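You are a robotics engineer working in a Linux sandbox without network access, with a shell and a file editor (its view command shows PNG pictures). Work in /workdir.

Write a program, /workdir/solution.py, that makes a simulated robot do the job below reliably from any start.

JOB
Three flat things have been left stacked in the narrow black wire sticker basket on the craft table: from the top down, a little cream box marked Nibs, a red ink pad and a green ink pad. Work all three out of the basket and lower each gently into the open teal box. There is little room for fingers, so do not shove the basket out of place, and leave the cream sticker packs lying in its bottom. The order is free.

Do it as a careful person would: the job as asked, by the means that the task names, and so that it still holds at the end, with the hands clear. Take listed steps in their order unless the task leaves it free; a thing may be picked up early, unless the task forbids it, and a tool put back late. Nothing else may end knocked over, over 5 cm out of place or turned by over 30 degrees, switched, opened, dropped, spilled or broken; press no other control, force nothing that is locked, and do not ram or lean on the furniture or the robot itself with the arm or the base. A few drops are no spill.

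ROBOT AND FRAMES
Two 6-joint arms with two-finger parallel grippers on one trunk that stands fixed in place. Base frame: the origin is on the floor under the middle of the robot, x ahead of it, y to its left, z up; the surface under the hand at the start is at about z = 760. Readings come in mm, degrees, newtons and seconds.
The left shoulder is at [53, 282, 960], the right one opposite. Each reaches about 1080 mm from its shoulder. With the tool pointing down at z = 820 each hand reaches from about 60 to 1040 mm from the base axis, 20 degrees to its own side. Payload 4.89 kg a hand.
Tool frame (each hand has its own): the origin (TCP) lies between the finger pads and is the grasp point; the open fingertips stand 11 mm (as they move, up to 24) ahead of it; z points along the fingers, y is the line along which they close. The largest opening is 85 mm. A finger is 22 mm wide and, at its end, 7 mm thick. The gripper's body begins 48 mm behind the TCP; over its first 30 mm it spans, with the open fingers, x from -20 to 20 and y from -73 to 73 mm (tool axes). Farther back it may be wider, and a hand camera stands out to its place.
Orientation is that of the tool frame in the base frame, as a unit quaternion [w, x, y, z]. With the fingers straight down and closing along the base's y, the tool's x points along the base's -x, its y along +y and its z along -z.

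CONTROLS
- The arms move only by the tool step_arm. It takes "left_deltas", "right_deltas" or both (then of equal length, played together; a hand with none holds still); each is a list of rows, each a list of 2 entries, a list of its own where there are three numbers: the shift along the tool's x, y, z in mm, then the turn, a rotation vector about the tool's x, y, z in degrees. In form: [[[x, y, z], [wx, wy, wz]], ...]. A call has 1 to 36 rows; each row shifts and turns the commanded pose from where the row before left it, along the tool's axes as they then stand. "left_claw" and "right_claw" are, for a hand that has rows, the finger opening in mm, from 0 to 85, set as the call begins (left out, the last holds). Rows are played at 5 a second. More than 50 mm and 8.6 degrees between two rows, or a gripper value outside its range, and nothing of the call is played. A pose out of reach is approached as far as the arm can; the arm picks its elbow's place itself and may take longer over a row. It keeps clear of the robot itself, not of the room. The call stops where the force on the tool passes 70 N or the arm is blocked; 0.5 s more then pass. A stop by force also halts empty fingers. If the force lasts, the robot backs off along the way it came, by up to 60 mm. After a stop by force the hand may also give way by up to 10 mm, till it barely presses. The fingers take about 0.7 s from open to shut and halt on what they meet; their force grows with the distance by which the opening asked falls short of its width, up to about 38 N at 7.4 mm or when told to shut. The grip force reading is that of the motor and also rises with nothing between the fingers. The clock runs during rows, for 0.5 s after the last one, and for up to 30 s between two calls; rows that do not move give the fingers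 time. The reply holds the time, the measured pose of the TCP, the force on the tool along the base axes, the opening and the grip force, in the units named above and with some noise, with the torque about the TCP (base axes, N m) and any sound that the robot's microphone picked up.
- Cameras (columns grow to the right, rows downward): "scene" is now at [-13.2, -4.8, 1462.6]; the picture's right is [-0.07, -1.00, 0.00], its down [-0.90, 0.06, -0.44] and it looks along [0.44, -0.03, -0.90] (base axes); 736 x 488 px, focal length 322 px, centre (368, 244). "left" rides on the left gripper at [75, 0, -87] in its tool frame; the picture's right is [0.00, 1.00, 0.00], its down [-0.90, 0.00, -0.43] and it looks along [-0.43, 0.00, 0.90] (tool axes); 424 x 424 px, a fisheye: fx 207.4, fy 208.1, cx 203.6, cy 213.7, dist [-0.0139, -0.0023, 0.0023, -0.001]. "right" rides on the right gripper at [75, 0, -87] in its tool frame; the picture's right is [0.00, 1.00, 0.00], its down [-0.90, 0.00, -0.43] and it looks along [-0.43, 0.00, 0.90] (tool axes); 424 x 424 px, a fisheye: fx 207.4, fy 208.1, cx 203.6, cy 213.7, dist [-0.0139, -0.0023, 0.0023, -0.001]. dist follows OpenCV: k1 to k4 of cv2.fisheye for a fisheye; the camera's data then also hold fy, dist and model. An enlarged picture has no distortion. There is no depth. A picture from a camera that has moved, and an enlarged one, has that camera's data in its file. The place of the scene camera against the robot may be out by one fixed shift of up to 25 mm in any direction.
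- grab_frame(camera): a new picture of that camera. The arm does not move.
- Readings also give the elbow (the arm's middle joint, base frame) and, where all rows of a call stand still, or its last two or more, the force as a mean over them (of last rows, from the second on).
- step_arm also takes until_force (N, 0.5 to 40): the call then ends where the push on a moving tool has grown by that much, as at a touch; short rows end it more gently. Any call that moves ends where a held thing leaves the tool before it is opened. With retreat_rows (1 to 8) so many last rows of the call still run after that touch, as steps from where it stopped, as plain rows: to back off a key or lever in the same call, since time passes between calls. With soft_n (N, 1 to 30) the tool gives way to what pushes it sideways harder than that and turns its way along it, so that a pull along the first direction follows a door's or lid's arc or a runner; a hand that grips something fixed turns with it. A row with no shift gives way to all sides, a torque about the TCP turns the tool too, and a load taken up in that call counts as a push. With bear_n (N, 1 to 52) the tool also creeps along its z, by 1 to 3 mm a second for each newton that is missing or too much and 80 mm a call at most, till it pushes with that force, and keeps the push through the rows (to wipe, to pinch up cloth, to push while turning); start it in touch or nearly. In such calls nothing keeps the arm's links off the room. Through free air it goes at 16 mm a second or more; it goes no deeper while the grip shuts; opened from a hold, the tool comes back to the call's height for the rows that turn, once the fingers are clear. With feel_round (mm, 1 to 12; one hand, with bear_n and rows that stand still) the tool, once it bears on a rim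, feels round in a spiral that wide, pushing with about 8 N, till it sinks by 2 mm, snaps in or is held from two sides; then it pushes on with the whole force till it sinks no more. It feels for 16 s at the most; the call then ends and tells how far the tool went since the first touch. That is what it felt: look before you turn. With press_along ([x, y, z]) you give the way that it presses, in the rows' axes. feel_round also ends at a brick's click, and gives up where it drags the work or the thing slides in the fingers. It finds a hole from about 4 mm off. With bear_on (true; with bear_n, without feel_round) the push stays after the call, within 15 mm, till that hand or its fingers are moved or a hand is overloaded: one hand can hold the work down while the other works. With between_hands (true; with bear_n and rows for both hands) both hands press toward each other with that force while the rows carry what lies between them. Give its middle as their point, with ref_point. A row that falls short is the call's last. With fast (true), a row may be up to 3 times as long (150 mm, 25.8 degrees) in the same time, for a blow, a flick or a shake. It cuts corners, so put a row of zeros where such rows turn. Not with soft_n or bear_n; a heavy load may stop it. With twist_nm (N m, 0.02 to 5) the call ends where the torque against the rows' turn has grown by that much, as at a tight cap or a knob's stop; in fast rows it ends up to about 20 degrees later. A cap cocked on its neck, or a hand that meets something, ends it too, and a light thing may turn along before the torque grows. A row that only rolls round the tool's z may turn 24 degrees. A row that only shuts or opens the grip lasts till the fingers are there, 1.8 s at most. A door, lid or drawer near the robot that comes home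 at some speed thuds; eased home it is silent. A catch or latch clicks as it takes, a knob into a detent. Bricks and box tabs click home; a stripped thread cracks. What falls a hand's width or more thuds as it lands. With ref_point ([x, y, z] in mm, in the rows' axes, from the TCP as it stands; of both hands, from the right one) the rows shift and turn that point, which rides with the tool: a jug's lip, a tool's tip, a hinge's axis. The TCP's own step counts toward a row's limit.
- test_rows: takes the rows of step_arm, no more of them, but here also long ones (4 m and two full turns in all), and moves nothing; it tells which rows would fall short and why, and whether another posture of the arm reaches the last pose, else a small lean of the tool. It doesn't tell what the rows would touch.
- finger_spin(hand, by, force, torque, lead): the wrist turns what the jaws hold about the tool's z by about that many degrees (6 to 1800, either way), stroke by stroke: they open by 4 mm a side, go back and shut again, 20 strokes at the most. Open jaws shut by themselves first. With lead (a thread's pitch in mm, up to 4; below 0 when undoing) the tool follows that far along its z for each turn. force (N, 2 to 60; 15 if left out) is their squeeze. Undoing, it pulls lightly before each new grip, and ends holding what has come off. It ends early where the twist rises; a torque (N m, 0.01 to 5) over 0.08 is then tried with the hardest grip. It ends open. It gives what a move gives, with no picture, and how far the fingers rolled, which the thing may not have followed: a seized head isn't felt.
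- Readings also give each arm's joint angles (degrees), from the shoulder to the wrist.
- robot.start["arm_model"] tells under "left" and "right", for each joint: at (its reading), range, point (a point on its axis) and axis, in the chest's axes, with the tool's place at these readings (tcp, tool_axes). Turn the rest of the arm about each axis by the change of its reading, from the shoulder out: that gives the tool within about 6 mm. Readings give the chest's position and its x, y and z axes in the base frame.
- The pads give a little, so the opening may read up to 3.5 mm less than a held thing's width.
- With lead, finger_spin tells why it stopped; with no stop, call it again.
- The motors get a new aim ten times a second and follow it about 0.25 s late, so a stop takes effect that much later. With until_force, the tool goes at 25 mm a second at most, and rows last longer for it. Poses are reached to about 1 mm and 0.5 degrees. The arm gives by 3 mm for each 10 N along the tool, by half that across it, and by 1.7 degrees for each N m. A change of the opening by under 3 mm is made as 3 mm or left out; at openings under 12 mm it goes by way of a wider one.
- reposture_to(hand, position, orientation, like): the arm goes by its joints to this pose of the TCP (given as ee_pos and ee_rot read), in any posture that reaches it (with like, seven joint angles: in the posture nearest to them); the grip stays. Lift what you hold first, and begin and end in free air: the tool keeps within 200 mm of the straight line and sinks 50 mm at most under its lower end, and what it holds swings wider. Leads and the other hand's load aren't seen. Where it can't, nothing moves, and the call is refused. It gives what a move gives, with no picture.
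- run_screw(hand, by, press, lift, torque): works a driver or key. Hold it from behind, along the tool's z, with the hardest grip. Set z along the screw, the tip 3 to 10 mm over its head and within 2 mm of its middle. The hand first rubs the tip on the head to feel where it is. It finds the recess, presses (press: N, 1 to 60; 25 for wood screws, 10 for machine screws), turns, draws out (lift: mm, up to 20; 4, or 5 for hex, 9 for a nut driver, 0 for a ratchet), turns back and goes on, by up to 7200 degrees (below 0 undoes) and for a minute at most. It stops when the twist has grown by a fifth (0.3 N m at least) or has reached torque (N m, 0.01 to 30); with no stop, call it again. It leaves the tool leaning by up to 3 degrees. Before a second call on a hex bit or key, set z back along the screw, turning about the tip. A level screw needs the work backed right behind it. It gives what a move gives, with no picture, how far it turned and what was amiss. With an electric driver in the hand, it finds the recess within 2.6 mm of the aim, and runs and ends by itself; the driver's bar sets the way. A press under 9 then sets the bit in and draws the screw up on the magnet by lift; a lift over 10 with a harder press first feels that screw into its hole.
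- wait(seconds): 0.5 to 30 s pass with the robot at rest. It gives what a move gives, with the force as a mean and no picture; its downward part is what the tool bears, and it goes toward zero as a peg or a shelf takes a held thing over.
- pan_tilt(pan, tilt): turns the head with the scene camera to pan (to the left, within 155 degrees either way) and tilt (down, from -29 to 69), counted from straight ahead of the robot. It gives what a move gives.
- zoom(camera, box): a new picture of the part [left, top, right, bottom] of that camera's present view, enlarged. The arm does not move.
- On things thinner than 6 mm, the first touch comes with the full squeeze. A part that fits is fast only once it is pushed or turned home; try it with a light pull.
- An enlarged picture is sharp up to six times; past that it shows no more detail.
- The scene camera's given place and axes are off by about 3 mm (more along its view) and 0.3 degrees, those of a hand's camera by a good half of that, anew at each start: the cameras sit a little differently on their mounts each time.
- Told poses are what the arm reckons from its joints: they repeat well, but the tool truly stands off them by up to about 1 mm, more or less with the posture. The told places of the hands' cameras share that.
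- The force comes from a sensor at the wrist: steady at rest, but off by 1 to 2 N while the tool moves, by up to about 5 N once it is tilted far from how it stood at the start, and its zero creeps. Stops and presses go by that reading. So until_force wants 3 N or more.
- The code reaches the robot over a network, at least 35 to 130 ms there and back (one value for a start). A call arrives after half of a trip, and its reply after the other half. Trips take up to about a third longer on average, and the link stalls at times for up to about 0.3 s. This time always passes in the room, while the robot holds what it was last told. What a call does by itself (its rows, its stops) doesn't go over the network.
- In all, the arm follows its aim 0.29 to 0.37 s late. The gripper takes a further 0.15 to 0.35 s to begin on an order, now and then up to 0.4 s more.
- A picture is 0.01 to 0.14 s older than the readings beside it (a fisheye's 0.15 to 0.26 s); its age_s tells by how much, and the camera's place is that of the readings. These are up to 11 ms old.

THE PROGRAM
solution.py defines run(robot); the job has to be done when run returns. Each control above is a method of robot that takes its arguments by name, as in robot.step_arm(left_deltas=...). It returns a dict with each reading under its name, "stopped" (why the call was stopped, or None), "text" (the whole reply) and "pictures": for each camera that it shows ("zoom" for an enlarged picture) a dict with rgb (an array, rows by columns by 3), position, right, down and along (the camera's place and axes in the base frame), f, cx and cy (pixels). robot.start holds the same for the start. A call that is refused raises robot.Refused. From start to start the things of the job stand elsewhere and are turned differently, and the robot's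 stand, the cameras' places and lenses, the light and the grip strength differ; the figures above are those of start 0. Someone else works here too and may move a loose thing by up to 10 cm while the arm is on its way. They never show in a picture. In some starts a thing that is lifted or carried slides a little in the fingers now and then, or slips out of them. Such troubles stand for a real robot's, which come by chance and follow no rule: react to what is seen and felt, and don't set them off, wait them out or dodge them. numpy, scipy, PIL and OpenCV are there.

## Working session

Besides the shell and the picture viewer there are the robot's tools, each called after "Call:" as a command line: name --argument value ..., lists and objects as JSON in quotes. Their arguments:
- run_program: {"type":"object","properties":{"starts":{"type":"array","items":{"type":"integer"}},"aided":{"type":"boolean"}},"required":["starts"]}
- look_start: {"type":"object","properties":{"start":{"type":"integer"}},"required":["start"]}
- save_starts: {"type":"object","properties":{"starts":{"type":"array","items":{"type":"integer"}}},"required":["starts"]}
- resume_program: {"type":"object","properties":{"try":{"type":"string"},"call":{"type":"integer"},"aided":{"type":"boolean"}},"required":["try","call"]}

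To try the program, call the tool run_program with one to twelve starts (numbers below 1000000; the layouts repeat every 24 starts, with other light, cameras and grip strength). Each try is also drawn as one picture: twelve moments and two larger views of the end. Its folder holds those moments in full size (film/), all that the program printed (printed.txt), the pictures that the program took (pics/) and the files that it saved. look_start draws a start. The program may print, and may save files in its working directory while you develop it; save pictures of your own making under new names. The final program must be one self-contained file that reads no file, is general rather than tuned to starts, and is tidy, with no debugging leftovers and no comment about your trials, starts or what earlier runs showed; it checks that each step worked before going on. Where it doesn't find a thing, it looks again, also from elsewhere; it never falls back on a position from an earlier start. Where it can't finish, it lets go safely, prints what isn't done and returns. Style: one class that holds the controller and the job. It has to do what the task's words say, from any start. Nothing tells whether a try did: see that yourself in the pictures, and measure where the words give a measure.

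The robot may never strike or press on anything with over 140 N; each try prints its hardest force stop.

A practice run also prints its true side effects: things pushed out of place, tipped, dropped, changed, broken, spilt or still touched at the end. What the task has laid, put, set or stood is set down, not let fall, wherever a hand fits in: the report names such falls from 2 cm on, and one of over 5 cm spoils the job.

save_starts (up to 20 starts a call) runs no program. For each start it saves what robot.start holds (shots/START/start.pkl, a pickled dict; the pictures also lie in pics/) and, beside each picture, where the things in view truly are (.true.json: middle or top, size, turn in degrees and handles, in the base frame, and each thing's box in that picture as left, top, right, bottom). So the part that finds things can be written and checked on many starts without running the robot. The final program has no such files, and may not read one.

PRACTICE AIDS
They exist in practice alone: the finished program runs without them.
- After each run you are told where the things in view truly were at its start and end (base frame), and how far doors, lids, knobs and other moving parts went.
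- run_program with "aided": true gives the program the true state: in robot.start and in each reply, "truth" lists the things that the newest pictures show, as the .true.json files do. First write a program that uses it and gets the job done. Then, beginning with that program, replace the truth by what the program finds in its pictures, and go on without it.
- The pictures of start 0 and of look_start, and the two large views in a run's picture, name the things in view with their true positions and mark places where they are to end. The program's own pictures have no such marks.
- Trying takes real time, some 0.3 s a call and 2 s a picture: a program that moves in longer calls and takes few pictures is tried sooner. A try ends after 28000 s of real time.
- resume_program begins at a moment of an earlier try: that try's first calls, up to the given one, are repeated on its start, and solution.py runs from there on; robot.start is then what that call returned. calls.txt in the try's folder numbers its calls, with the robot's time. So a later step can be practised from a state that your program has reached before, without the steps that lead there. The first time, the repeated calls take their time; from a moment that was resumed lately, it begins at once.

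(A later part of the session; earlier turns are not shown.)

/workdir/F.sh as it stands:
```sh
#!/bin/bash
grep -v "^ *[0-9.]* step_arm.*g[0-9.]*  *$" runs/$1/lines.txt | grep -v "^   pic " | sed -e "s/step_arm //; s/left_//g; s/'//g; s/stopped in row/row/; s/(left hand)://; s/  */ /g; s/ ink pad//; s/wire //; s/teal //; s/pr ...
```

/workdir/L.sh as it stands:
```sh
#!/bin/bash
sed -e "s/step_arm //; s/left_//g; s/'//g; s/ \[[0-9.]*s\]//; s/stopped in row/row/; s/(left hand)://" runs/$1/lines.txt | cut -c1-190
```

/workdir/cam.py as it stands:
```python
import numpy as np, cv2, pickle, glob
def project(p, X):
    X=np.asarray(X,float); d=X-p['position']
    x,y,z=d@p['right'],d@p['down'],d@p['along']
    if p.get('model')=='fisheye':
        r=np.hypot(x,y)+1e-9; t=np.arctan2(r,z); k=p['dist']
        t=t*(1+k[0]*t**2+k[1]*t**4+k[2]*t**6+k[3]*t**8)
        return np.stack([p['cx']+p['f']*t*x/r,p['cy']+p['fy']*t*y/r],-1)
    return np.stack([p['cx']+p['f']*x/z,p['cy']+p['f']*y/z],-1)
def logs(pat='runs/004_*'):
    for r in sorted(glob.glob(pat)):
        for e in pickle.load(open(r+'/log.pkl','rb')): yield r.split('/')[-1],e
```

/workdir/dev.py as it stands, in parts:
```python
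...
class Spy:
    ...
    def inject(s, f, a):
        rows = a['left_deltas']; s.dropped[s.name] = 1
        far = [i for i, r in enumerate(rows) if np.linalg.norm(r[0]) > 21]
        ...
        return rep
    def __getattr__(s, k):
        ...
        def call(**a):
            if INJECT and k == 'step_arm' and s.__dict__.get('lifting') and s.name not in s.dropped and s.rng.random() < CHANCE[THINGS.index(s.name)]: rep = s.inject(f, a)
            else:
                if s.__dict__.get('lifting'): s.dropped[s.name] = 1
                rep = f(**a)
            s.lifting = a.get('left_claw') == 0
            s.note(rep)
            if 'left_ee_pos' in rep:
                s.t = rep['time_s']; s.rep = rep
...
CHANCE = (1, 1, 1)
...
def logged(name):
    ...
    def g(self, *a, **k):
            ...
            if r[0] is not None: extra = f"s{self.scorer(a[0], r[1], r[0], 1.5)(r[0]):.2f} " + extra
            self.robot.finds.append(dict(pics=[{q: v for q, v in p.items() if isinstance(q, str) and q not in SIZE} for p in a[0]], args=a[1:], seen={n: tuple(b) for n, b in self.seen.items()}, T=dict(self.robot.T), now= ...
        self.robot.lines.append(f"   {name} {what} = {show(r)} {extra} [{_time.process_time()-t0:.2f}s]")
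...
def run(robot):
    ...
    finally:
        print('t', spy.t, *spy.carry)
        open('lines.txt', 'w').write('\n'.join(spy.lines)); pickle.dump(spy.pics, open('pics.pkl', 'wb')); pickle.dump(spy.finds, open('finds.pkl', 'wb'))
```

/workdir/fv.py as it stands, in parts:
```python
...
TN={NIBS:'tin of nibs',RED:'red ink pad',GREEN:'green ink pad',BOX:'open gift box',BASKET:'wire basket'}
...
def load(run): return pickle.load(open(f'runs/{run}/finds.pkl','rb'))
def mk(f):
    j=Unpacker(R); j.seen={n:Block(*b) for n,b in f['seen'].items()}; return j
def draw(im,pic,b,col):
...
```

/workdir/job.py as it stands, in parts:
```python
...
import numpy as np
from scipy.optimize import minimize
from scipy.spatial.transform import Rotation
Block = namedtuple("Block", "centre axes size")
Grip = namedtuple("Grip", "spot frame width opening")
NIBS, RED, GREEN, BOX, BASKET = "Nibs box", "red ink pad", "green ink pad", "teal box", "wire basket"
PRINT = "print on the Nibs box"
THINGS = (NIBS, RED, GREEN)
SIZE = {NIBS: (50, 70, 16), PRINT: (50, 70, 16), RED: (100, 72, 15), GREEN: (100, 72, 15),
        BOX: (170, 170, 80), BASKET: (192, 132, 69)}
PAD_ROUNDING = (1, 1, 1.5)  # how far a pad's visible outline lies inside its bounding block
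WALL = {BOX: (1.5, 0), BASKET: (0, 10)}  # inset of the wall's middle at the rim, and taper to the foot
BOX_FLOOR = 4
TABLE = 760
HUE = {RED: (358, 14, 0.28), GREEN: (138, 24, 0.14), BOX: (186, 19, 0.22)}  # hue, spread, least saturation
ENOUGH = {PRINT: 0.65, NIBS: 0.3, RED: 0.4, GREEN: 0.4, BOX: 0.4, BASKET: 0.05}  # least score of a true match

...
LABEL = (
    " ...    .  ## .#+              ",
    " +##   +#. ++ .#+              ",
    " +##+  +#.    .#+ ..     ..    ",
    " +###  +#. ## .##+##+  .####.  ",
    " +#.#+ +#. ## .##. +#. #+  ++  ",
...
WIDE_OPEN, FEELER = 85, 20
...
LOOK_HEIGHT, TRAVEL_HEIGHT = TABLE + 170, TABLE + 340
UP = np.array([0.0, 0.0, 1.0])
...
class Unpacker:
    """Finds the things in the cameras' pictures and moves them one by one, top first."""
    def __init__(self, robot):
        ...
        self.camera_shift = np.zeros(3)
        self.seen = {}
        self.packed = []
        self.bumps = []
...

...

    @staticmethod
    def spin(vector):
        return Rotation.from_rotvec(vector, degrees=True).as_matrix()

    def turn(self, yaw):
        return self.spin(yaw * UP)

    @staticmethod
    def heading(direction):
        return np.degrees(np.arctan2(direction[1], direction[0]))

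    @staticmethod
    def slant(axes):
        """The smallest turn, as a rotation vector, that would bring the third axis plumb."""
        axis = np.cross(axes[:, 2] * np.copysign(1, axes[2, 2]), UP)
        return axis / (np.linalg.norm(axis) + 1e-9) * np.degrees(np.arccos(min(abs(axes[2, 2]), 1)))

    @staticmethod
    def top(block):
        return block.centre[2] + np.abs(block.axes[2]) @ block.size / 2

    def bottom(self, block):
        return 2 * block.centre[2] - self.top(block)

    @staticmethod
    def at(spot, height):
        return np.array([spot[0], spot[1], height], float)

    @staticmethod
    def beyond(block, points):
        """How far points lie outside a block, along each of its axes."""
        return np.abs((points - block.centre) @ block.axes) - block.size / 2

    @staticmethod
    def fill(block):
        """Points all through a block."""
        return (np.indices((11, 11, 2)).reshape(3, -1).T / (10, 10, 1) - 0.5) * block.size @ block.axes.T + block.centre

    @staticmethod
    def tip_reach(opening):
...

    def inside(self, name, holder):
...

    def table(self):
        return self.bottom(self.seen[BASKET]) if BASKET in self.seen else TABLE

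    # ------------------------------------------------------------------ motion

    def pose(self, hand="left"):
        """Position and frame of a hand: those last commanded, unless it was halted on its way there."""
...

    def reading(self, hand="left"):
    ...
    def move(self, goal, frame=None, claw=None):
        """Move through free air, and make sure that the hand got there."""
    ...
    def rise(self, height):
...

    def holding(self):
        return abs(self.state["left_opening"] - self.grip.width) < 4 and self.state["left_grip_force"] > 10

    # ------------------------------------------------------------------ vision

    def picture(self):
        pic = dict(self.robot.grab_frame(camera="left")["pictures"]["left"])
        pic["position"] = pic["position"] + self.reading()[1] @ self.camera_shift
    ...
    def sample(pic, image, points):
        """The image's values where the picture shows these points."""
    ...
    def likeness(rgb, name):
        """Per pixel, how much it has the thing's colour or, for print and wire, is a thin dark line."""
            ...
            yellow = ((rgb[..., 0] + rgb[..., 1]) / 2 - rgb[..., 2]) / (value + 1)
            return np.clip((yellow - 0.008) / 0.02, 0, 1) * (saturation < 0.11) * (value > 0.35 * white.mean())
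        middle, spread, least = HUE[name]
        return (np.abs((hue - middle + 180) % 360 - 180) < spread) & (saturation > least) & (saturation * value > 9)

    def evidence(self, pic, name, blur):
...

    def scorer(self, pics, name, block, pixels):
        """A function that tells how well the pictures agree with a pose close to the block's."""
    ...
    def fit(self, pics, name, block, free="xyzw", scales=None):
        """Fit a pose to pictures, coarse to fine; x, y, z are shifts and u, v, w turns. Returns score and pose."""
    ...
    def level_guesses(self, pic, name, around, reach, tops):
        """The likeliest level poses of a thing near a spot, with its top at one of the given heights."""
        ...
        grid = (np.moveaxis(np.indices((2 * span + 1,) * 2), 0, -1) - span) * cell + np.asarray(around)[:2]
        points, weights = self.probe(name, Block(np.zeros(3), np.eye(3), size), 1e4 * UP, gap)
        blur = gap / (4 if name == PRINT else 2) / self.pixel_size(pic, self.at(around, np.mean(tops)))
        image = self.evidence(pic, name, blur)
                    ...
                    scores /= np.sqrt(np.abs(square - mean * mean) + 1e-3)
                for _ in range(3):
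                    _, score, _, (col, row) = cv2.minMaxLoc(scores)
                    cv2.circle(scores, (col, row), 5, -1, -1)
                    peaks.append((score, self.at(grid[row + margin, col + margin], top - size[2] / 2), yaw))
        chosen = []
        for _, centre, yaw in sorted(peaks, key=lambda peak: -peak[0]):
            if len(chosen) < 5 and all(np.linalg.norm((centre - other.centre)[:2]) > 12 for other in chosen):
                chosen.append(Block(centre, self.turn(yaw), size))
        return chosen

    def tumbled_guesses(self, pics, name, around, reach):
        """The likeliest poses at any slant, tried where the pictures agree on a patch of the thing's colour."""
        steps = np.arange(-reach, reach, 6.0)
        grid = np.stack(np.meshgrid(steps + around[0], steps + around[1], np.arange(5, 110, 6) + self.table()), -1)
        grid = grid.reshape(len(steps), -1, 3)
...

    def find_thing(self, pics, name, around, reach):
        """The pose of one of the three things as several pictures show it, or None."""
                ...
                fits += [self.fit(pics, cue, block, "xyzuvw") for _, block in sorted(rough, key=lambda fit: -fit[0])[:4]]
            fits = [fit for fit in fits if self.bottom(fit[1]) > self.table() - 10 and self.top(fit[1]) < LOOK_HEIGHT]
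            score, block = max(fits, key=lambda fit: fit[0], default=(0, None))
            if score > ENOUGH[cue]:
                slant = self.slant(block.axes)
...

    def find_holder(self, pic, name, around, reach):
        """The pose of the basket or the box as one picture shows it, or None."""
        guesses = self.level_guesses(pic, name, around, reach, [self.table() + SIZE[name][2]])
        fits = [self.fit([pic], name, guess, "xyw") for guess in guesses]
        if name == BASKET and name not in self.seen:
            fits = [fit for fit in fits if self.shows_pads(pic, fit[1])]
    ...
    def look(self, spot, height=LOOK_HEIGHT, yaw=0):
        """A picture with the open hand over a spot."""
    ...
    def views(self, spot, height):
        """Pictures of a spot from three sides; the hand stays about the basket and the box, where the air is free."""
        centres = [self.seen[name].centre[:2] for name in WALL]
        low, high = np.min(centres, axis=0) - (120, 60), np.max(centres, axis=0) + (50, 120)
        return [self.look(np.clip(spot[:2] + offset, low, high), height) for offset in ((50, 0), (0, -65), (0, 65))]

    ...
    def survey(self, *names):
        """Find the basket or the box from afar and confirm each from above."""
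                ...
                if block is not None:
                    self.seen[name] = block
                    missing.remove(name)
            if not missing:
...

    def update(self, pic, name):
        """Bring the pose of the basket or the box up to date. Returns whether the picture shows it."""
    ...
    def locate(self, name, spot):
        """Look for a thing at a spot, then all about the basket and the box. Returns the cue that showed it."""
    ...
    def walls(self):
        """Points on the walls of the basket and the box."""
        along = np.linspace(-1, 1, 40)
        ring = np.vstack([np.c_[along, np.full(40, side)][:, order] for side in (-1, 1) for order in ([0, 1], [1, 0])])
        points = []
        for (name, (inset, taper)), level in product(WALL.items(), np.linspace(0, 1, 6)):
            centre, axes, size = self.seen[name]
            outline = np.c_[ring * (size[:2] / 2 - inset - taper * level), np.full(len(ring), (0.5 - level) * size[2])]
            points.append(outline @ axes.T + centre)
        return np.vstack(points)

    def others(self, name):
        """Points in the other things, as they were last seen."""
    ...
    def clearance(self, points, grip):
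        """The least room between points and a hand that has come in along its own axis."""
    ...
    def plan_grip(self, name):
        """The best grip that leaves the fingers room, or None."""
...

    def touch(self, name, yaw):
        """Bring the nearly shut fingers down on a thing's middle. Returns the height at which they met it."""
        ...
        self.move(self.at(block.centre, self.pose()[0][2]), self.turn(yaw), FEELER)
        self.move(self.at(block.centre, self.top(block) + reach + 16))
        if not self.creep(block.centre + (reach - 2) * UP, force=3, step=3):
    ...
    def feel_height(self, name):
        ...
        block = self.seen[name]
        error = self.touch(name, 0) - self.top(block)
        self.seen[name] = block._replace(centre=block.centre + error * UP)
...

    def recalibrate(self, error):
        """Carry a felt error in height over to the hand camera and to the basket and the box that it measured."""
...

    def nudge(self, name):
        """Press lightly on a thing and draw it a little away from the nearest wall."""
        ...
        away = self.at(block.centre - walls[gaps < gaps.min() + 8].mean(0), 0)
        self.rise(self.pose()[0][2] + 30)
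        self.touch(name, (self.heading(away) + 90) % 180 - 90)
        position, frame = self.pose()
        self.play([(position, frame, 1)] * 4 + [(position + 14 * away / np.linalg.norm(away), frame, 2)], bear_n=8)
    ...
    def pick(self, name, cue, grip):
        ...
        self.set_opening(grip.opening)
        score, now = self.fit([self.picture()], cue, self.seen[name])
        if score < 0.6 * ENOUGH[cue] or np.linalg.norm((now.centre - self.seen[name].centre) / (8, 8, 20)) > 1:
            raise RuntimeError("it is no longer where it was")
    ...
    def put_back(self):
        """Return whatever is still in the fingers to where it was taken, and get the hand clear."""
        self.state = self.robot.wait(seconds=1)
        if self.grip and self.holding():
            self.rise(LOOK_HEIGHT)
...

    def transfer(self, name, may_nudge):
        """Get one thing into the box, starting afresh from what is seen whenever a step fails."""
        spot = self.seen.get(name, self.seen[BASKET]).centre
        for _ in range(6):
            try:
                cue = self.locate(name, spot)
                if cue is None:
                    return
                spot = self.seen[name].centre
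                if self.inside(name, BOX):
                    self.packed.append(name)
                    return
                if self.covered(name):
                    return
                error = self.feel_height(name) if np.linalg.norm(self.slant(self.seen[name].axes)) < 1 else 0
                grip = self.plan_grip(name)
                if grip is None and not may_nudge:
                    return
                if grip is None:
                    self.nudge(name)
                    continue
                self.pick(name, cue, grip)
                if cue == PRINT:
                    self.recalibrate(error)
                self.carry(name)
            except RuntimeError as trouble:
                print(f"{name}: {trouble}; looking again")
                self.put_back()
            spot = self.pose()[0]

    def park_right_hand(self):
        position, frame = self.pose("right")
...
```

View /workdir/m.png

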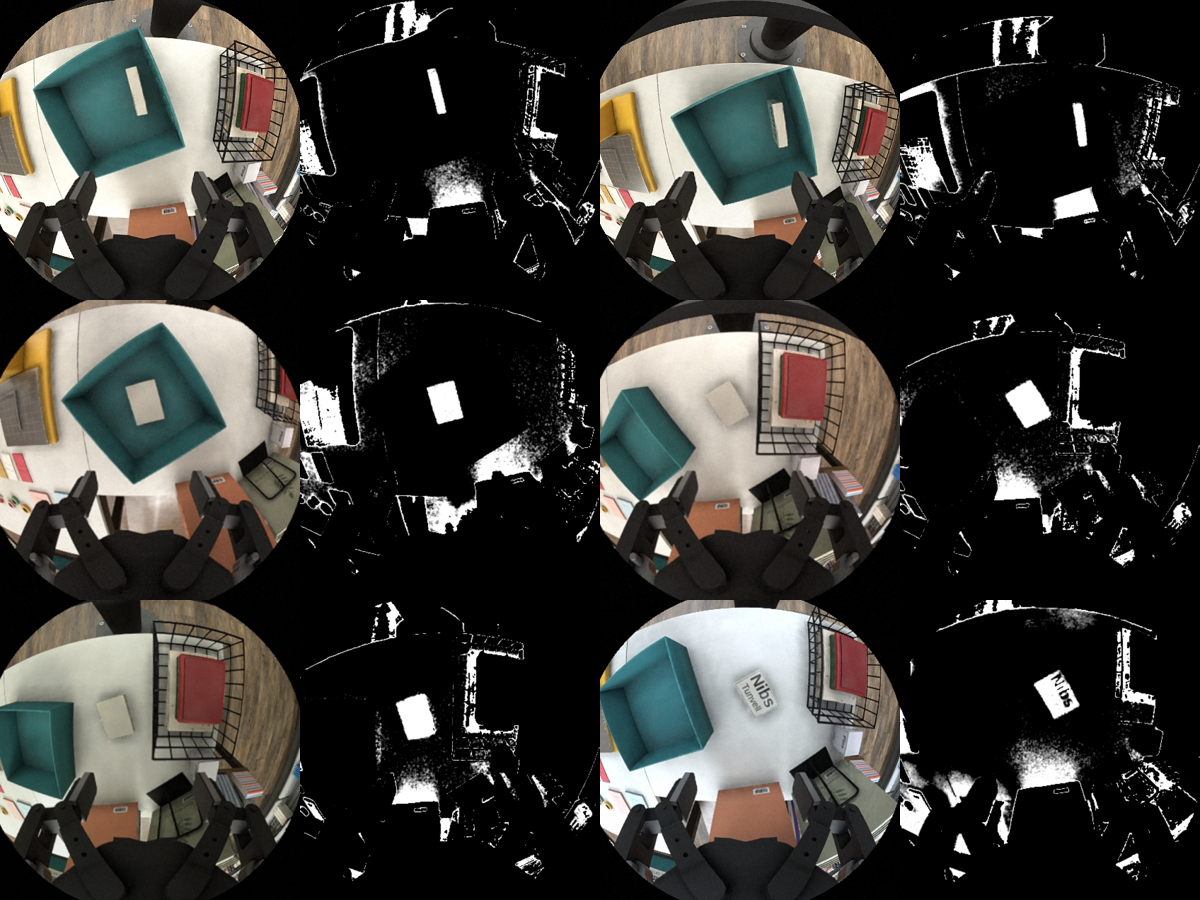

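```bash
cd /workdir && ./L.sh 018_start2 | grep -A4 "plan_rest" | cut -c1-150 | sed -n '7,12p;19,30p;37,60p'; for r in 1 5 6; do ./F.sh 018_start$r | grep "plan_grip\|find_thing" | cut -c1-130 | grep -v "t0 up\|z\[-*0\. -*0\. 1\.\]"; done
```

```text
   plan_rest Nibs box = G[ 459.3 -132.2  781.7] y-75 z[0. 0. 1.] w70.0 o79.0 
  82.4 {deltas: 11} -> [458.4, -132.7, 872.7] F[0.1, 0.5, 0.0] o69.9 g0.4  
  84.0 wait {seconds: 1} -> [458.6, -132.1, 872.6] F[0.3, 0.4, 0.1] o69.9 g37.5   rel[ 0.4 -0.9 -8.6] tilt180
  85.1 {deltas: 2} -> [458.6, -132.1, 929.5] F[0.5, 0.1, -0.2] o69.9 g37.9   rel[ 0.4 -0.9 -8.5] tilt180
  86.7 {deltas: 5} -> [421.5, 49.5, 928.8] F[0.0, 0.6, -0.1] o69.9 g37.8   rel[ 0.5 -1.5 -8.8] tilt180
--
   plan_rest red ink pad = G[ 458.6 -130.5  785. ] y-75 z[0. 0. 1.] w72.0 o81.0 
 161.3 {deltas: 15} -> [397.0, 81.4, 872.7] F[0.3, 1.0, 0.7] o61.3 g0.1 row 10  the held  
 163.1 wait {seconds: 1} -> [397.1, 81.7, 872.9] F[0.4, 0.6, 0.3] o0.0 g31.1  
 164.2 {deltas: 2} -> [396.9, 82.1, 930.1] F[0.4, 0.8, 0.3] o0.0 g30.8  
 166.8 {deltas: 10, claw: 85.0} -> [447.4, 81.7, 930.3] F[0.0, 0.6, 0.3] o85.3 g0.1  
--
   plan_rest red ink pad = G[ 458.  -131.   796.1] y-105 z[0.05 0.2  0.98] w72.0 o81.0 
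 185.9 {deltas: 17} -> [408.4, 91.9, 905.2] F[0.1, 0.5, 0.1] o20.8 g0.0 row 9  the held t THUD
 187.4 wait {seconds: 1} -> [408.5, 91.9, 905.4] F[0.1, 0.5, 0.4] o0.0 g30.3  
 188.4 {deltas: 1} -> [408.7, 92.1, 929.9] F[0.3, 0.6, 0.1] o0.0 g30.2  
 191.7 {deltas: 13, claw: 85.0} -> [458.2, 91.6, 930.0] F[-0.2, 1.0, 0.4] o85.3 g0.0  
--
   plan_rest green ink pad = G[ 459.  -130.8  814.1] y-75 z[-0.  0.  1.] w72.0 o81.0 
 259.1 {deltas: 16} -> [405.0, 55.6, 872.7] F[0.3, 0.8, 0.0] o16.5 g2.0 row 12  the held  
 260.7 wait {seconds: 1} -> [404.9, 55.7, 872.6] F[0.1, 0.3, 0.4] o0.0 g24.6  
 261.8 {deltas: 2} -> [404.7, 56.0, 930.7] F[0.3, 0.7, 0.2] o0.0 g24.3  
 264.6 {deltas: 10, claw: 85.0} -> [454.5, 55.9, 930.5] F[-0.4, 0.7, 0.7] o85.3 g0.0  
--
   plan_rest green ink pad = G[ 458.8 -131.9  805.3] y105 z[0. 0. 1.] w72.0 o81.0 
 285.8 {deltas: 16} -> [399.1, 143.8, 889.9] F[-0.8, 1.9, 0.5] o47.2 g2.1 row 7  the held t 
 287.4 wait {seconds: 1} -> [399.1, 143.7, 890.0] F[-0.4, 1.8, 0.5] o0.0 g26.8  
 288.5 {deltas: 2} -> [398.3, 143.6, 930.0] F[0.3, 1.8, 0.5] o0.0 g26.6  
 291.8 {deltas: 13, claw: 85.0} -> [449.2, 144.1, 929.8] F[-0.3, 0.3, 0.3] o85.3 g0.1  
--
   plan_rest green ink pad = G[ 458.2 -131.2  805.2] y105 z[0. 0. 1.] w72.0 o81.0 
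 307.2 {deltas: 16} -> [404.0, 146.9, 887.3] F[-0.1, 1.8, 1.2] o34.8 g1.9 row 6  the held t 
 308.8 wait {seconds: 1} -> [404.0, 146.9, 887.3] F[-0.7, 1.7, 1.3] o0.0 g30.5  
 309.9 {deltas: 2} -> [403.9, 147.1, 930.0] F[0.1, 2.3, 1.2] o0.0 g30.3  
 312.9 {deltas: 12, claw: 85.0} -> [453.7, 146.5, 930.0] F[-0.6, 0.8, 0.6] o84.8 g0.1  
--
   plan_rest green ink pad = G[ 459.1 -130.9  817.5] y105 z[0. 0. 1.] w72.0 o81.0 
 330.0 {deltas: 14} -> [458.3, -130.7, 888.9] F[0.4, 0.9, -0.7] o72.1 g37.5   rel[-0.3  1.7 -4.9] tilt10
   pic 62
   find_holder teal box = B[ 459.6 -131.1  801.6] y80.5 t0 up[0. 0. 1.] T[459, -132, 800] y170 t0
 331.4 {deltas: 2} -> [459.3, -130.5, 837.4] F[0.1, 0.8, -0.1] o72.1 g38.5   rel[-0.3  1.5 -4.4] tilt10
 find_thing red = (B[389.9 91.4 827.6] y102.5 t17 up[-0.29 0.08 0.95] red ink pad) s0.83 T[390, 91, 830] y102 t16 [0.27s]
 plan_grip red = G[389.9 91.4 827.4] y-78 z[0.03 0.27 0.96] w72.0 o82.0 [0.01s]
 find_thing green = (B[403.7 -39.9 825. ] y-93.5 t32 up[-0.53 -0.03 0.85] green ink pad) s0.82 T[404, -42, 826] y86 t30 [1.64s]
 find_thing red = (B[316.4 102.1 825.1] y94.0 t16 up[-0.27 0.01 0.96] red ink pad) s0.80 T[319, 103, 827] y94 t14 [0.27s]
 plan_grip red = G[316.4 102. 825. ] y-86 z[-0.01 0.26 0.97] w72.0 o82.0 [0.01s]
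 plan_grip green = G[316.8 131.1 807.4] y0 z[ 0. -0. 1.] w72.0 o76.0 [0.01s]
 plan_grip red = G[317. 132.6 820.8] y1 z[ 0. -0. 1.] w72.0 o82.0 [0.00s]
```

```bash
cd /workdir && ./L.sh 018_start7 | grep -A12 "plan_rest red" | grep -v "  pic " | cut -c1-170 | tail -n 22; cat runs/018_start7/printed.txt | tail -3
```

```text
   find_holder teal box = None T[424, -177, 800] y-146 t0
 209.0 wait {seconds: 1} -> [401.1, -181.3, 930.0] F[0.3, 0.7, -1.7] o72.4 g41.1   rel[  2.9 -14.7 -10. ] tilt37
 214.0 {deltas: 22} -> [426.0, -58.7, 930.7] F[0.5, -0.4, -1.2] o72.4 g41.5   rel[ -3.    1.7 -16.7] tilt76
 218.2 {deltas: 22, until_force: 3.5} -> [425.8, -59.1, 851.8] F[0.0, 0.1, -1.7] o72.4 g41.5 row 18  the force  rel[ -2.8   2.1 -16.8] tilt76
 219.9 {deltas: 3, claw: 82.0} -> [426.1, -58.0, 851.7] F[0.6, 0.0, -0.9] o82.4 g0.1  
 221.0 {deltas: 2} -> [426.1, -58.7, 929.9] F[0.3, 0.2, -0.8] o82.4 g0.1  
 223.2 {deltas: 8, claw: 85.0} -> [470.6, -58.4, 929.5] F[0.2, -0.3, 0.2] o85.2 g0.1  
 224.4 {deltas: 2, claw: 85.0} -> [425.4, -123.4, 929.8] F[0.9, -0.4, 0.1] o85.2 g0.2  
--
   plan_rest red ink pad = G[ 420.7 -162.6  895.1] y-75 z[0. 0. 1.] w72.0 o81.0 
 411.4 {deltas: 12} -> [419.9, -162.8, 933.7] F[1.1, -0.3, -1.2] o72.0 g41.6   rel[ -1.9   3.8 -10.7] tilt61
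   find_holder teal box = B[ 423.2 -182.9  807.4] y33.5 t0 up[0. 0. 1.] T[425, -179, 800] y-146 t0
   plan_rest red ink pad = G[ 413.  -166.7  895.1] y-75 z[0. 0. 1.] w72.0 o81.0 
 412.6 {deltas: 1} -> [412.6, -166.5, 934.4] F[0.5, -0.2, -1.2] o72.0 g41.0   rel[ -1.6   3.5 -10.4] tilt61
   find_holder teal box = B[ 422.5 -182.3  807.4] y33.4 t0 up[0. 0. 1.] T[425, -179, 800] y-146 t0
 413.6 {deltas: 1} -> [412.2, -166.1, 916.1] F[0.7, -0.2, -0.7] o72.0 g41.3   rel[ -2.2   3.1 -11.1] tilt61
 415.7 {deltas: 14, until_force: 3.5} -> [412.2, -166.6, 891.8] F[0.8, -0.2, -1.2] o72.0 g41.5 row 7  the force   rel[ -1.2   3.6 -10.8] tilt61
 417.4 {deltas: 3, claw: 81.0} -> [412.2, -166.6, 891.7] F[0.9, 0.1, -0.3] o81.2 g0.0  
 418.3 {deltas: 1} -> [412.8, -165.8, 930.5] F[0.7, -0.4, -0.4] o81.2 g0.1  
 420.9 {deltas: 10, claw: 85.0} -> [462.9, -166.4, 930.4] F[0.7, -0.6, 0.3] o85.2 g0.1  
 422.3 {deltas: 3, claw: 85.0} -> [412.2, -231.7, 930.4] F[0.8, -0.6, 0.0] o85.2 g0.1  
 423.9 {deltas: 4, claw: 85.0} -> [412.4, -101.6, 929.9] F[0.9, -0.3, -0.2] o85.2 g0.0  
Nibs box: it is no longer where it was; looking again
Not in the teal box: Nibs box
t 656.2 | t INJ@[349.  47.] | t | r INJ@[384. -68.] | r | g INJ@[ 408. -140.] | r
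```

```bash
cd /workdir && cat > ed.py <<'EOF'
s=open('job.py').read()
def rep(a,b,n=1):
    global s
    assert s.count(a)==n,(a,s.count(a)); s=s.replace(a,b)
def between(a,b,new):
    global s
    i=s.index(a); j=s.index(b,i); s=s[:i]+new+s[j:]
def save(): open('job.py','w').write(s)
EOF
python - <<'EOF'
exec(open('ed.py').read())
between("    def table(self):","    # ------------------------------------------------------------------ motion",'''    def set_table(self, height):
        self.table = height
        for name in WALL:
            self.seen[name] = self.standing(self.seen[name])

    def standing(self, block):
        return block._replace(centre=self.at(block.centre, self.table + block.size[2] / 2))

    def work_area(self, margins):
        """The corners of the stretch of table that holds the basket and the box, widened by (low, high) margins."""
        centres = [self.seen[name].centre[:2] for name in WALL]
        return np.min(centres, axis=0) - margins[0], np.max(centres, axis=0) + margins[1]

''')
s=s.replace("self.table()","self.table")
rep("        self.seen = {}\n","        self.table = TABLE\n        self.seen = {}\n")
between("    def holding(self):","    # ------------------------------------------------------------------ vision",'''    def holding(self):
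        """Whether the thing is between the fingers; a slack grip is given time to close on it or on nothing."""
        if self.state["left_grip_force"] < 10:
            self.state = self.robot.wait(seconds=1)
        return abs(self.state["left_opening"] - self.grip.width) < 4

''')
between("        guesses = self.level_guesses(pic, name, around, reach, [self.table","        if name == BASKET and name not in self.seen",'''        errors, free = ((-6, 0, 6), "xyzw") if name == BASKET else ((0,), "xyw")
        guesses = self.level_guesses(pic, name, around, reach, self.table + SIZE[name][2] + np.array(errors))
        fits = [self.fit([pic], name, guess, free) for guess in guesses]
''')
between("        centres = [self.seen[name].centre[:2] for name in WALL]\n        low, high","        return [self.look(np.clip",'''        low, high = self.work_area(((120, 60), (50, 120)))
''')
rep("                    self.seen[name] = block\n                    missing","                    self.seen[name] = self.standing(block)\n                    missing")
between("        for _ in range(3):\n            places = []","    def update(",'''        for _ in range(3):
            centre = self.seen[BASKET].centre
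            first, second = (self.find_holder(self.look(centre, yaw=yaw), BASKET, centre, 20) for yaw in (90, -90))
            if first and second and np.linalg.norm(first.centre - second.centre) < 16:
                middle = (first.centre + second.centre) / 2
                self.camera_shift += self.reading()[1].T @ self.at(middle - second.centre, 0)
                self.seen[BASKET] = second._replace(centre=middle)
                self.set_table(self.bottom(self.seen[BASKET]))
                return
            self.survey(BASKET)

''')
rep("            self.seen[name] = block\n        return block is not None","            self.seen[name] = self.standing(block)\n        return block is not None")
between("            fits = [fit for fit in fits if self.bottom(fit[1])","            if score > ENOUGH[cue]",'''            score, block = max((fit for fit in fits if self.plausible(fit[1])), key=lambda fit: fit[0], default=(0, None))
''')
rep("    def find_thing(",'''    def plausible(self, block):
        """Whether a thing could have come to lie there: not sunk in the table, nor afloat, nor far off."""
        low, high = self.work_area(((200, 130), (130, 200)))
        near = np.all((low < block.centre[:2]) & (block.centre[:2] < high))
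        return near and -14 < self.bottom(block) - self.table < SIZE[BOX][2] + 10

    def find_thing(''')
rep("NIBS: 0.3,","NIBS: 0.45,")
rep('''            return np.clip((yellow - 0.008) / 0.02, 0, 1) * (saturation < 0.11) * (value > 0.35 * white.mean())
        middle, spread, least = HUE[name]
        return (np.abs((hue - middle + 180) % 360 - 180) < spread) & (saturation > least) & (saturation * value > 9)
''','''            cream = np.clip((yellow - 0.008) / 0.02, 0, 1) * (saturation < 0.11) * (value > 0.35 * white.mean())
            teal = Unpacker.likeness(rgb, BOX) & (saturation > 0.3)
            return np.maximum(cream, binary_fill_holes(teal) & (saturation < 0.25) & (value > 0.25 * white.mean()))
        middle, spread, least = HUE[name]
        return (np.abs((hue - middle + 180) % 360 - 180) < spread) & (saturation > least) & (saturation * value > 9)
''')
rep("from scipy.optimize","from scipy.ndimage import binary_fill_holes\nfrom scipy.optimize")
between("    def touch(self","        self.move(self.at(block.centre, self.top(block) + reach + 16))",'''    def touch(self, name):
        """Bring the nearly shut fingers down on a thing's middle. Returns the height at which they met it."""
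        block, walls, reach = self.seen[name], self.walls(), self.tip_reach(FEELER)
        frame = max((self.turn(yaw) for yaw in (0, -30, 30, -60, 60, -90)),
                    key=lambda frame: min(self.clearance(walls, Grip(block.centre + reach * UP, frame, 0, FEELER)), 5))
        self.rise(LOOK_HEIGHT)
        self.move(self.at(block.centre, LOOK_HEIGHT), frame, FEELER)
''')
rep("self.touch(name, 0)","self.touch(name)")
between("    def recalibrate(","    def nudge(","")
rep("""        self.rise(self.pose()[0][2] + 30)
        self.touch(name, (self.heading(away) + 90) % 180 - 90)
""","        self.touch(name)\n")
rep("""        score, now = self.fit([self.picture()], cue, self.seen[name])
        if score < 0.6 * ENOUGH[cue] or np.linalg.norm((now.centre - self.seen[name].centre) / (8, 8, 20)) > 1:""","""        score, now = self.fit([self.picture()], cue, self.seen[name], "xyw")
        if score < 0.6 * ENOUGH[cue] or np.linalg.norm(now.centre - self.seen[name].centre) > 8:""")
between("    def transfer(","    def park_right_hand",'''    def transfer(self, name, may_nudge):
        """Get one thing into the box, starting afresh from what is seen whenever a step fails."""
        spot, laid = self.seen.get(name, self.seen[BASKET]).centre, False
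        for _ in range(8):
            try:
                cue = self.locate(name, spot)
                if cue is None or self.covered(name) or laid and self.inside(name, BOX):
                    break
                laid = False
                error = self.feel_height(name) if np.linalg.norm(self.slant(self.seen[name].axes)) < 1 else 0
                grip = self.plan_grip(name)
                if grip is None and not (may_nudge or self.inside(name, BOX)):
                    break
                if grip is None:
                    self.nudge(name)
                else:
                    self.pick(name, cue, grip)
                    if cue == PRINT:
                        self.camera_shift += error * UP
                        self.set_table(self.table + error)
                    self.carry(name)
                    laid = True
            except RuntimeError as trouble:
                print(f"{name}: {trouble}; looking again")
                self.put_back()
            spot = self.pose()[0]
        if name in self.seen and self.inside(name, BOX):
            self.packed.append(name)

''')
rep('''        self.state = self.robot.wait(seconds=1)
        if self.grip and self.holding():''','''        if self.grip and self.holding():''')
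save()
d=open('dev.py').read()
d=d.replace("rows = a['left_deltas']; s.dropped[s.name] = 1","rows = a['left_deltas']; s.dropped[s.name] = s.dropped.get(s.name, 0) + 1")
d=d.replace("and s.name not in s.dropped and s.rng.random() < CHANCE[THINGS.index(s.name)]: rep = s.inject(f, a)","and len(a['left_deltas']) > 5 and s.dropped.get(s.name, 0) < CHANCE[THINGS.index(s.name)]: rep = s.inject(f, a)")
d=d.replace("""            else:
                if s.__dict__.get('lifting'): s.dropped[s.name] = 1
                rep = f(**a)
            s.lifting = a.get('left_claw') == 0
""","""            else: rep = f(**a)
            s.lifting = a.get('left_claw') == 0 or k == 'wait' and s.__dict__.get('lifting')
""")
d=d.replace("seen={n: tuple(b)","table=self.table, seen={n: tuple(b)")
d=d.replace("        print('t', spy.t, *spy.carry)","        print('t', spy.t, *spy.carry)")
open('dev.py','w').write(d)
v=open('fv.py').read().replace("; return j","; j.table=f.get('table',760); return j"); open('fv.py','w').write(v)
EOF
cat > t5.py <<'EOF'
from fv import *
import glob,time
bad=n=0; errs={BOX:[],BASKET:[]}; t0=time.time()
for r in sorted(glob.glob('runs/013_*')+glob.glob('runs/018_*')):
    P=pickle.load(open(r+'/pics.pkl','rb'))[:12]; out=[]
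    for i,e in enumerate(P):
        p=dict(e['pic']); j=Unpacker(R)
        c=np.array(e['T'][TN[BASKET]]['centre']) if TN[BASKET] in e['T'] else None
        if c is None: continue
        if i==0: b=j.find_holder(p,BASKET,(550,0),500); tol=35
        elif np.linalg.norm((p['position']-c)[:2])<130:
            if i>2: j.seen[BASKET]=1
            b=j.find_holder(p,BASKET,c+(7,-9,0),130); tol=8
        else: continue
        d=None if b is None else (b.centre-c).round()
        n+=1
        if d is None or np.linalg.norm(d[:2])>tol or abs(d[2])>14: bad+=1; out.append(f'BAD{i}:{d}')
        else: out.append(f'{i}:{d[2]:.0f}')
    print(r[5:],*out)
print(bad,n,time.time()-t0)
EOF
python t5.py
```

```text
013_start0 0:-11 BAD2:[-14.  -3. -12.] BAD3:[ -8.  -7. -24.] BAD5:[-16.  -1.  -9.] BAD8:[-10.   1.  16.] BAD10:[  6.  -4. -15.]
013_start10 0:-10 2:1 3:-2 4:-3 5:-2 6:-1 7:-2 11:-2
013_start11 BAD0:[ 56.  25. -97.] 2:4 3:2 4:3 5:3 6:2 7:3
013_start2 0:-6 2:-1 3:1 4:1 5:1 6:1 BAD7:[-31.  27.  -7.] 11:2
013_start25 BAD0:[ 32.  -7. -77.] 2:1 3:0 4:1 5:0 6:1 7:1
013_start3 BAD0:[ 26.  31. -96.] 2:-1 3:1 4:1 5:1 6:1 BAD7:[-37.  -1.   2.] 11:1
013_start4 2:-3 3:-2 4:-1 5:-1 6:-1 7:-1 11:-1
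013_start5 BAD2:[-16.   1.  -4.] 3:-1 4:-0 5:-0 6:-0 7:0 11:-0
013_start6 0:-4 2:-2 3:-0 4:0 5:0 6:0 7:1 11:0
013_start7 BAD0:[  50.   26. -103.] 2:-5 3:-6 4:-3 6:-5 7:-6 8:-5 BAD10:[-14.  -2.  -9.] 11:-6
013_start8 BAD0:[ 13. -14. -22.] BAD2:[ 11.  -5. -29.] 3:-5 4:-2 BAD6:[ 11.  -9. -29.] 7:-5 8:-3 10:-4 11:-4
013_start9 0:-7 2:-3 3:-2 4:-2 5:-2 6:-2 7:-2 11:-1
018_start1 0:-12 2:-6 3:2 4:2 5:2 6:2 BAD7:[ 8. -1. -5.] 8:2 9:2 10:2 11:1
018_start2 0:-7 2:-2 3:1 4:1 5:1 6:1 7:0 8:2 9:0 BAD11:[ 8. -1. -9.]
018_start4 2:-3 3:-1 4:-1 5:-1 6:-1 7:-1 8:-1
018_start5 BAD2:[-18.   1.  -3.] 3:-0 4:0 5:-0 6:-0 7:-8 8:0 11:0
018_start6 0:-3 2:-1 3:0 4:0 5:0 6:0 7:-7 8:1 11:2
018_start7 BAD0:[  50.   26. -103.] BAD2:[-15.   0.  -9.] 3:-6 4:-4 BAD6:[-16.  -2.  -9.] 7:-6 8:-3 BAD10:[-14.  -3. -11.] 11:-6
23 146 22.338510513305664
```

```bash
cd /workdir && cat > v4.py <<'EOF'
from fv import *
P=pickle.load(open('runs/013_start10/pics.pkl','rb')); ims=[]
def rect(p,o,u,v,nu,nv):
    g=o+np.arange(nu)[None,:,None]*u+np.arange(nv)[:,None,None]*v
    return Unpacker.sample(p,p['rgb'],g)
e=P[-8]; c=np.array(e['T']['wire basket']['centre']); print(c,len(P))
for i,e in enumerate(P): print(i,(e['pic']['position']-c).round(),end=';')
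a=Image.fromarray(P[3]['pic']['rgb']).crop((60,60,360,360)).resize((600,600),Image.BICUBIC); b=Image.fromarray(P[6]['pic']['rgb']).crop((50,10,370,330)).resize((600,600),Image.BICUBIC)
W=Image.new('RGB',(1200,600)); W.paste(a,(0,0)); W.paste(b,(600,0)); W.save('m.png')
EOF
python v4.py
```

```text
[325. 125. 795.] 23
0 [-332. -148.  676.];1 [  15. -200.  392.];2 [-63.  10. 391.];3 [  1. -75. 222.];4 [  1.  75. 221.];5 [-43.  -2. 222.];6 [-79.   4. 192.];7 [-79.   3. 163.];8 [   6. -240.  164.];9 [  33. -211.  223.];10 [   2. -212.  193.];11 [-44.  -3. 223.];12 [-80.   2. 193.];13 [-80.   2. 147.];14 [   8. -241.  164.];15 [  32. -210.  222.];16 [   2. -211.  192.];17 [-46.  -3. 223.];18 [-80.   3. 193.];19 [-80.   2. 132.];20 [   9. -241.  164.];21 [  34. -211.  223.];22 [   2. -212.  193.];
```

View /workdir/m.png

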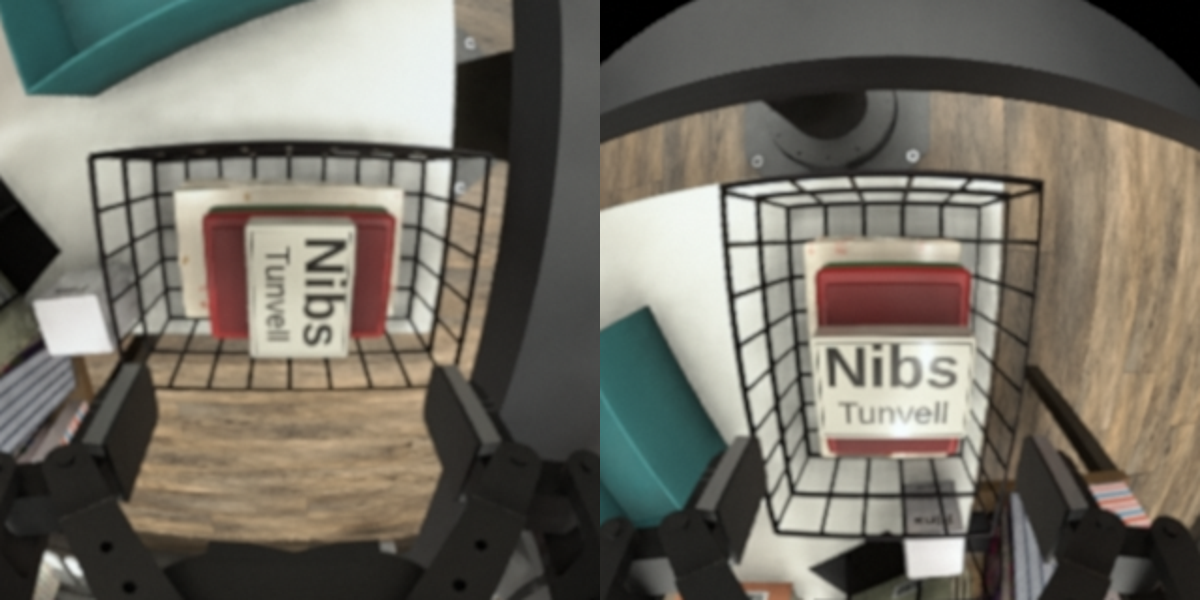

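```bash
cd /workdir && python - <<'EOF'
exec(open('ed.py').read())
between("    @staticmethod\n    def probe(","    def scorer(",'''    @staticmethod
    def corners(name, level):
        """The corners of the basket's or the box's wall in its own frame, from rim (level 0) to foot (level 1)."""
        half, (inset, taper) = np.array(SIZE[name]) / 2, WALL[name]
        plan = np.array([(1, 1), (-1, 1), (-1, -1), (1, -1), (1, 1)]) * (half[:2] - inset - taper * level)
        return np.c_[plan, np.full(5, half[2] * (1 - 2 * level))]

    def lines(self, name, block, eye):
        """The ends of the basket's wires, or of the edges that make a solid's outline, in its own frame."""
        if name == BASKET:
            rings = np.array([self.corners(name, level) for level in (0, 1, 0.5)])
            return np.array([ring[side:side + 2] for ring in rings for side in range(4)]
                            + [upright for side, cells in enumerate(BASKET_CELLS * 2)
                               for upright in np.linspace(rings[:2, side], rings[:2, side + 1], cells, endpoint=False)])
        half, edges = block.size / 2 - (PAD_ROUNDING if name in (RED, GREEN) else 0), []
        for (k, i, j), a, b in product(((0, 1, 2), (1, 0, 2), (2, 0, 1)), (-1, 1), (-1, 1)):
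            if (a * eye[i] > half[i]) != (b * eye[j] > half[j]):
                edges.append(np.zeros((2, 3)))
                edges[-1][:, [k, i, j]] = (-1, a, b), (1, a, b)
        return np.array(edges) * half

    def probe(self, name, block, eye, gap):
        """Points in the block's own frame, weighted by whether evidence is to be expected there or not."""
        if name == PRINT:
            ink = np.array([[" .+#".index(c) for c in row] for row in LABEL], np.float32)
            ink = cv2.GaussianBlur(ink, (0, 0), gap / 4)
            cells = 2.0 * np.indices(ink.shape).reshape(2, -1).T - np.array(ink.shape) + 1
            return np.c_[cells, np.full(len(cells), block.size[2] / 2)], ink.ravel() - ink.mean()
        eye = block.axes.T @ (eye - block.centre)
        starts, ends = self.lines(name, block, eye).transpose(1, 0, 2)
        normals = np.cross(ends - starts, starts - eye)
        lengths = np.linalg.norm(normals, axis=1)
        outward = normals * (gap * np.sign(np.sum(normals * starts, axis=1)) / lengths)[:, None]
        points = starts + np.linspace(0.06, 0.94, 40)[:, None, None] * (ends - starts)
        offsets, signs = ((0, -2, 2), (1, -0.5, -0.5)) if name == BASKET else ((-1, 1), (1, -1))
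        weights = np.outer(signs, np.tile(lengths, 40)) / lengths.sum() / 40
        return np.array([points + offset * outward for offset in offsets]).reshape(-1, 3), weights.ravel()

''')
rep("""1e4 * UP, gap)
""","""1e6 * UP, gap)
        uppermost = points[:, 2] > points[:, 2].max() - 1
        points, weights = points[uppermost], weights[uppermost]
""")
rep("BOX_FLOOR = 4\n","BASKET_CELLS = (8, 5)  # meshes along a long and a short side\nBOX_FLOOR = 4\n")
between("        along = np.linspace(-1, 1, 40)\n","    def others(",'''        points = []
        for name, level in product(WALL, np.linspace(0, 1, 6)):
            corners = self.corners(name, level) @ self.seen[name].axes.T + self.seen[name].centre
            points.append(np.linspace(corners[:-1], corners[1:], 40).reshape(-1, 3))
        return np.vstack(points)

''')
save()
EOF
cat > t6.py <<'EOF'
from fv import *
import glob
from scipy.optimize import minimize
data=[]
for r in ['013_start10','013_start3','013_start6','013_start11','013_start25','013_start4']:
    P=pickle.load(open(f'runs/{r}/pics.pkl','rb')); c=np.array(P[3]['T']['wire basket']['centre']); c[2]=794.5
    for i in (3,4,5,6): data.append((dict(P[i]['pic']),c))
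j=Unpacker(R)
def total(x,pr=False):
    job.SIZE[BASKET]=(x[0],x[1],x[2]); job.WALL[BASKET]=(0,x[3]); out=[]
    for p,c in data:
        s,b=j.fit([p],BASKET,Block(c,np.eye(3),np.array(job.SIZE[BASKET]))); out.append((s,*(b.centre-c)))
    out=np.array(out); print(x,out.mean(0).round(3),out.std(0).round(2))
for x in ((192,132,69,10),(192,132,69,9),(192,132,69,11),(192,132,67,10),(192,132,71,10),(190,130,69,10),(190,130,67,10),(190,130,65,10),(190,130,67,9),(191,131,68,10)): total(x)
EOF
python t6.py
```

```text
(192, 132, 69, 10) [ 0.253 -0.088 -0.494  1.558] [0.05 1.77 1.34 1.48]
(192, 132, 69, 9) [ 0.244  0.071 -0.464  0.76 ] [0.05 1.76 1.32 1.49]
(192, 132, 69, 11) [ 0.242 -0.28  -0.494  2.54 ] [0.05 1.82 1.4  1.5 ]
(192, 132, 67, 10) [ 0.254 -0.106 -0.464  2.039] [0.05 1.79 1.32 1.5 ]
(192, 132, 71, 10) [ 0.243 -0.073 -0.491  1.216] [0.05 1.78 1.33 1.51]
(190, 130, 69, 10) [ 0.245 -0.477 -0.492  4.125] [0.05 1.88 1.56 1.49]
(190, 130, 67, 10) [ 0.251 -0.498 -0.491  4.509] [0.05 1.88 1.54 1.47]
(190, 130, 65, 10) [ 0.248 -0.506 -0.455  4.997] [0.05 1.89 1.57 1.45]
(190, 130, 67, 9) [ 0.239 -0.338 -0.48   3.729] [0.04 1.82 1.42 1.5 ]
(191, 131, 68, 10) [ 0.252 -0.288 -0.473  3.028] [0.05 1.82 1.39 1.47]
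```

```bash
cd /workdir && python - <<'EOF'
exec(open('ed.py').read())
rep("(192, 132, 69)","(193, 133, 68)")
between("        errors, free = ((-6","        if name == BASKET and name not in self.seen",'''        guesses = self.level_guesses(pic, name, around, reach, [self.table + SIZE[name][2]])
        fits = [self.fit([pic], name, guess, free) for guess in guesses]
''')
rep("def find_holder(self, pic, name, around, reach):",'def find_holder(self, pic, name, around, reach, free="xyw"):')
rep("""            first, second = (self.find_holder(self.look(centre, yaw=yaw), BASKET, centre, 20) for yaw in (90, -90))
""","""            first, second = (self.find_holder(self.look(centre, yaw=yaw), BASKET, centre, 120, "xyzw")
                             for yaw in (90, -90))
""")
save()
EOF
cat > t5.py <<'EOF'
from fv import *
import glob,time
bad=n=0; t0=time.time()
for r in sorted(glob.glob('runs/013_*')+glob.glob('runs/018_*')):
    P=pickle.load(open(r+'/pics.pkl','rb'))[:12]; out=[]
    for i,e in enumerate(P):
        p=dict(e['pic']); j=Unpacker(R)
        c=np.array(e['T'][TN[BASKET]]['centre']) if TN[BASKET] in e['T'] else None
        if c is None: continue
        if i==0: b=j.find_holder(p,BASKET,(550,0),500); tol=35
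        elif np.linalg.norm((p['position']-c)[:2])<130:
            if i>2: j.seen[BASKET]=1
            b=j.find_holder(p,BASKET,c+(7,-9,0),130,'xyzw' if i in (3,4) else 'xyw'); tol=8
        else: continue
        d=None if b is None else (b.centre-c).round()
        n+=1
        if d is None or np.linalg.norm(d[:2])>tol or abs(d[2])>14: bad+=1; out.append(f'BAD{i}:{d}')
        else: out.append(f'{i}:{j.scorer([p],BASKET,b,1.5)(b):.2f}'+(f'z{d[2]:.0f}' if i in (3,4) else ''))
    print(r[5:],*out)
print(bad,n,time.time()-t0)
EOF
python t5.py
```

```text
013_start0 0:0.14 2:0.10 3:0.10z-6 5:0.10 8:0.10 10:0.10
013_start10 0:0.19 2:0.11 3:0.17z-2 BAD4:[ 2. 23. -2.] 5:0.21 6:0.21 7:0.19 11:0.22
013_start11 0:0.22 2:0.22 3:0.24z2 4:0.28z3 5:0.25 6:0.24 7:0.16
013_start2 0:0.18 2:0.16 3:0.21z1 4:0.23z1 5:0.27 6:0.24 7:0.20 11:0.26
013_start25 0:0.23 2:0.13 3:0.19z0 4:0.19z0 5:0.25 6:0.21 7:0.19
013_start3 BAD0:None 2:0.15 3:0.21z1 4:0.23z1 5:0.26 6:0.23 7:0.17 11:0.26
013_start4 2:0.18 3:0.25z-2 4:0.29z-1 5:0.35 6:0.32 7:0.28 11:0.35
013_start5 2:0.14 3:0.21z-1 4:0.22z-0 5:0.28 6:0.25 7:0.21 11:0.28
013_start6 0:0.16 2:0.17 3:0.23z-0 4:0.25z0 5:0.31 6:0.28 7:0.23 11:0.32
013_start7 0:0.18 2:0.12 3:0.20z-6 4:0.21z-6 6:0.11 7:0.13 8:0.13 10:0.12 11:0.16
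013_start8 0:0.19 2:0.12 3:0.22z-5 4:0.21z-5 6:0.12 7:0.17 8:0.18 10:0.12 11:0.21
013_start9 0:0.27 2:0.17 3:0.24z-2 4:0.26z-2 5:0.32 6:0.31 7:0.27 11:0.33
018_start1 0:0.20 2:0.17 3:0.22z2 4:0.25z2 5:0.26 6:0.18 7:0.23 8:0.17 9:0.26 10:0.20 11:0.23
018_start2 0:0.18 2:0.15 3:0.21z1 4:0.23z0 5:0.25 6:0.19 7:0.24 8:0.19 9:0.23 11:0.26
018_start4 2:0.18 3:0.25z-1 4:0.29z-1 5:0.33 6:0.23 7:0.29 8:0.29
018_start5 2:0.14 3:0.21z-0 4:0.22z0 5:0.27 6:0.19 7:0.23 8:0.23 11:0.21
018_start6 0:0.17 2:0.17 3:0.23z-0 4:0.25z0 5:0.30 6:0.22 7:0.27 8:0.24 11:0.24
018_start7 0:0.18 2:0.11 BAD3:[21.  2. -4.] 4:0.21z-6 6:0.11 7:0.13 8:0.14 10:0.11 11:0.12
3 146 19.768744468688965
```

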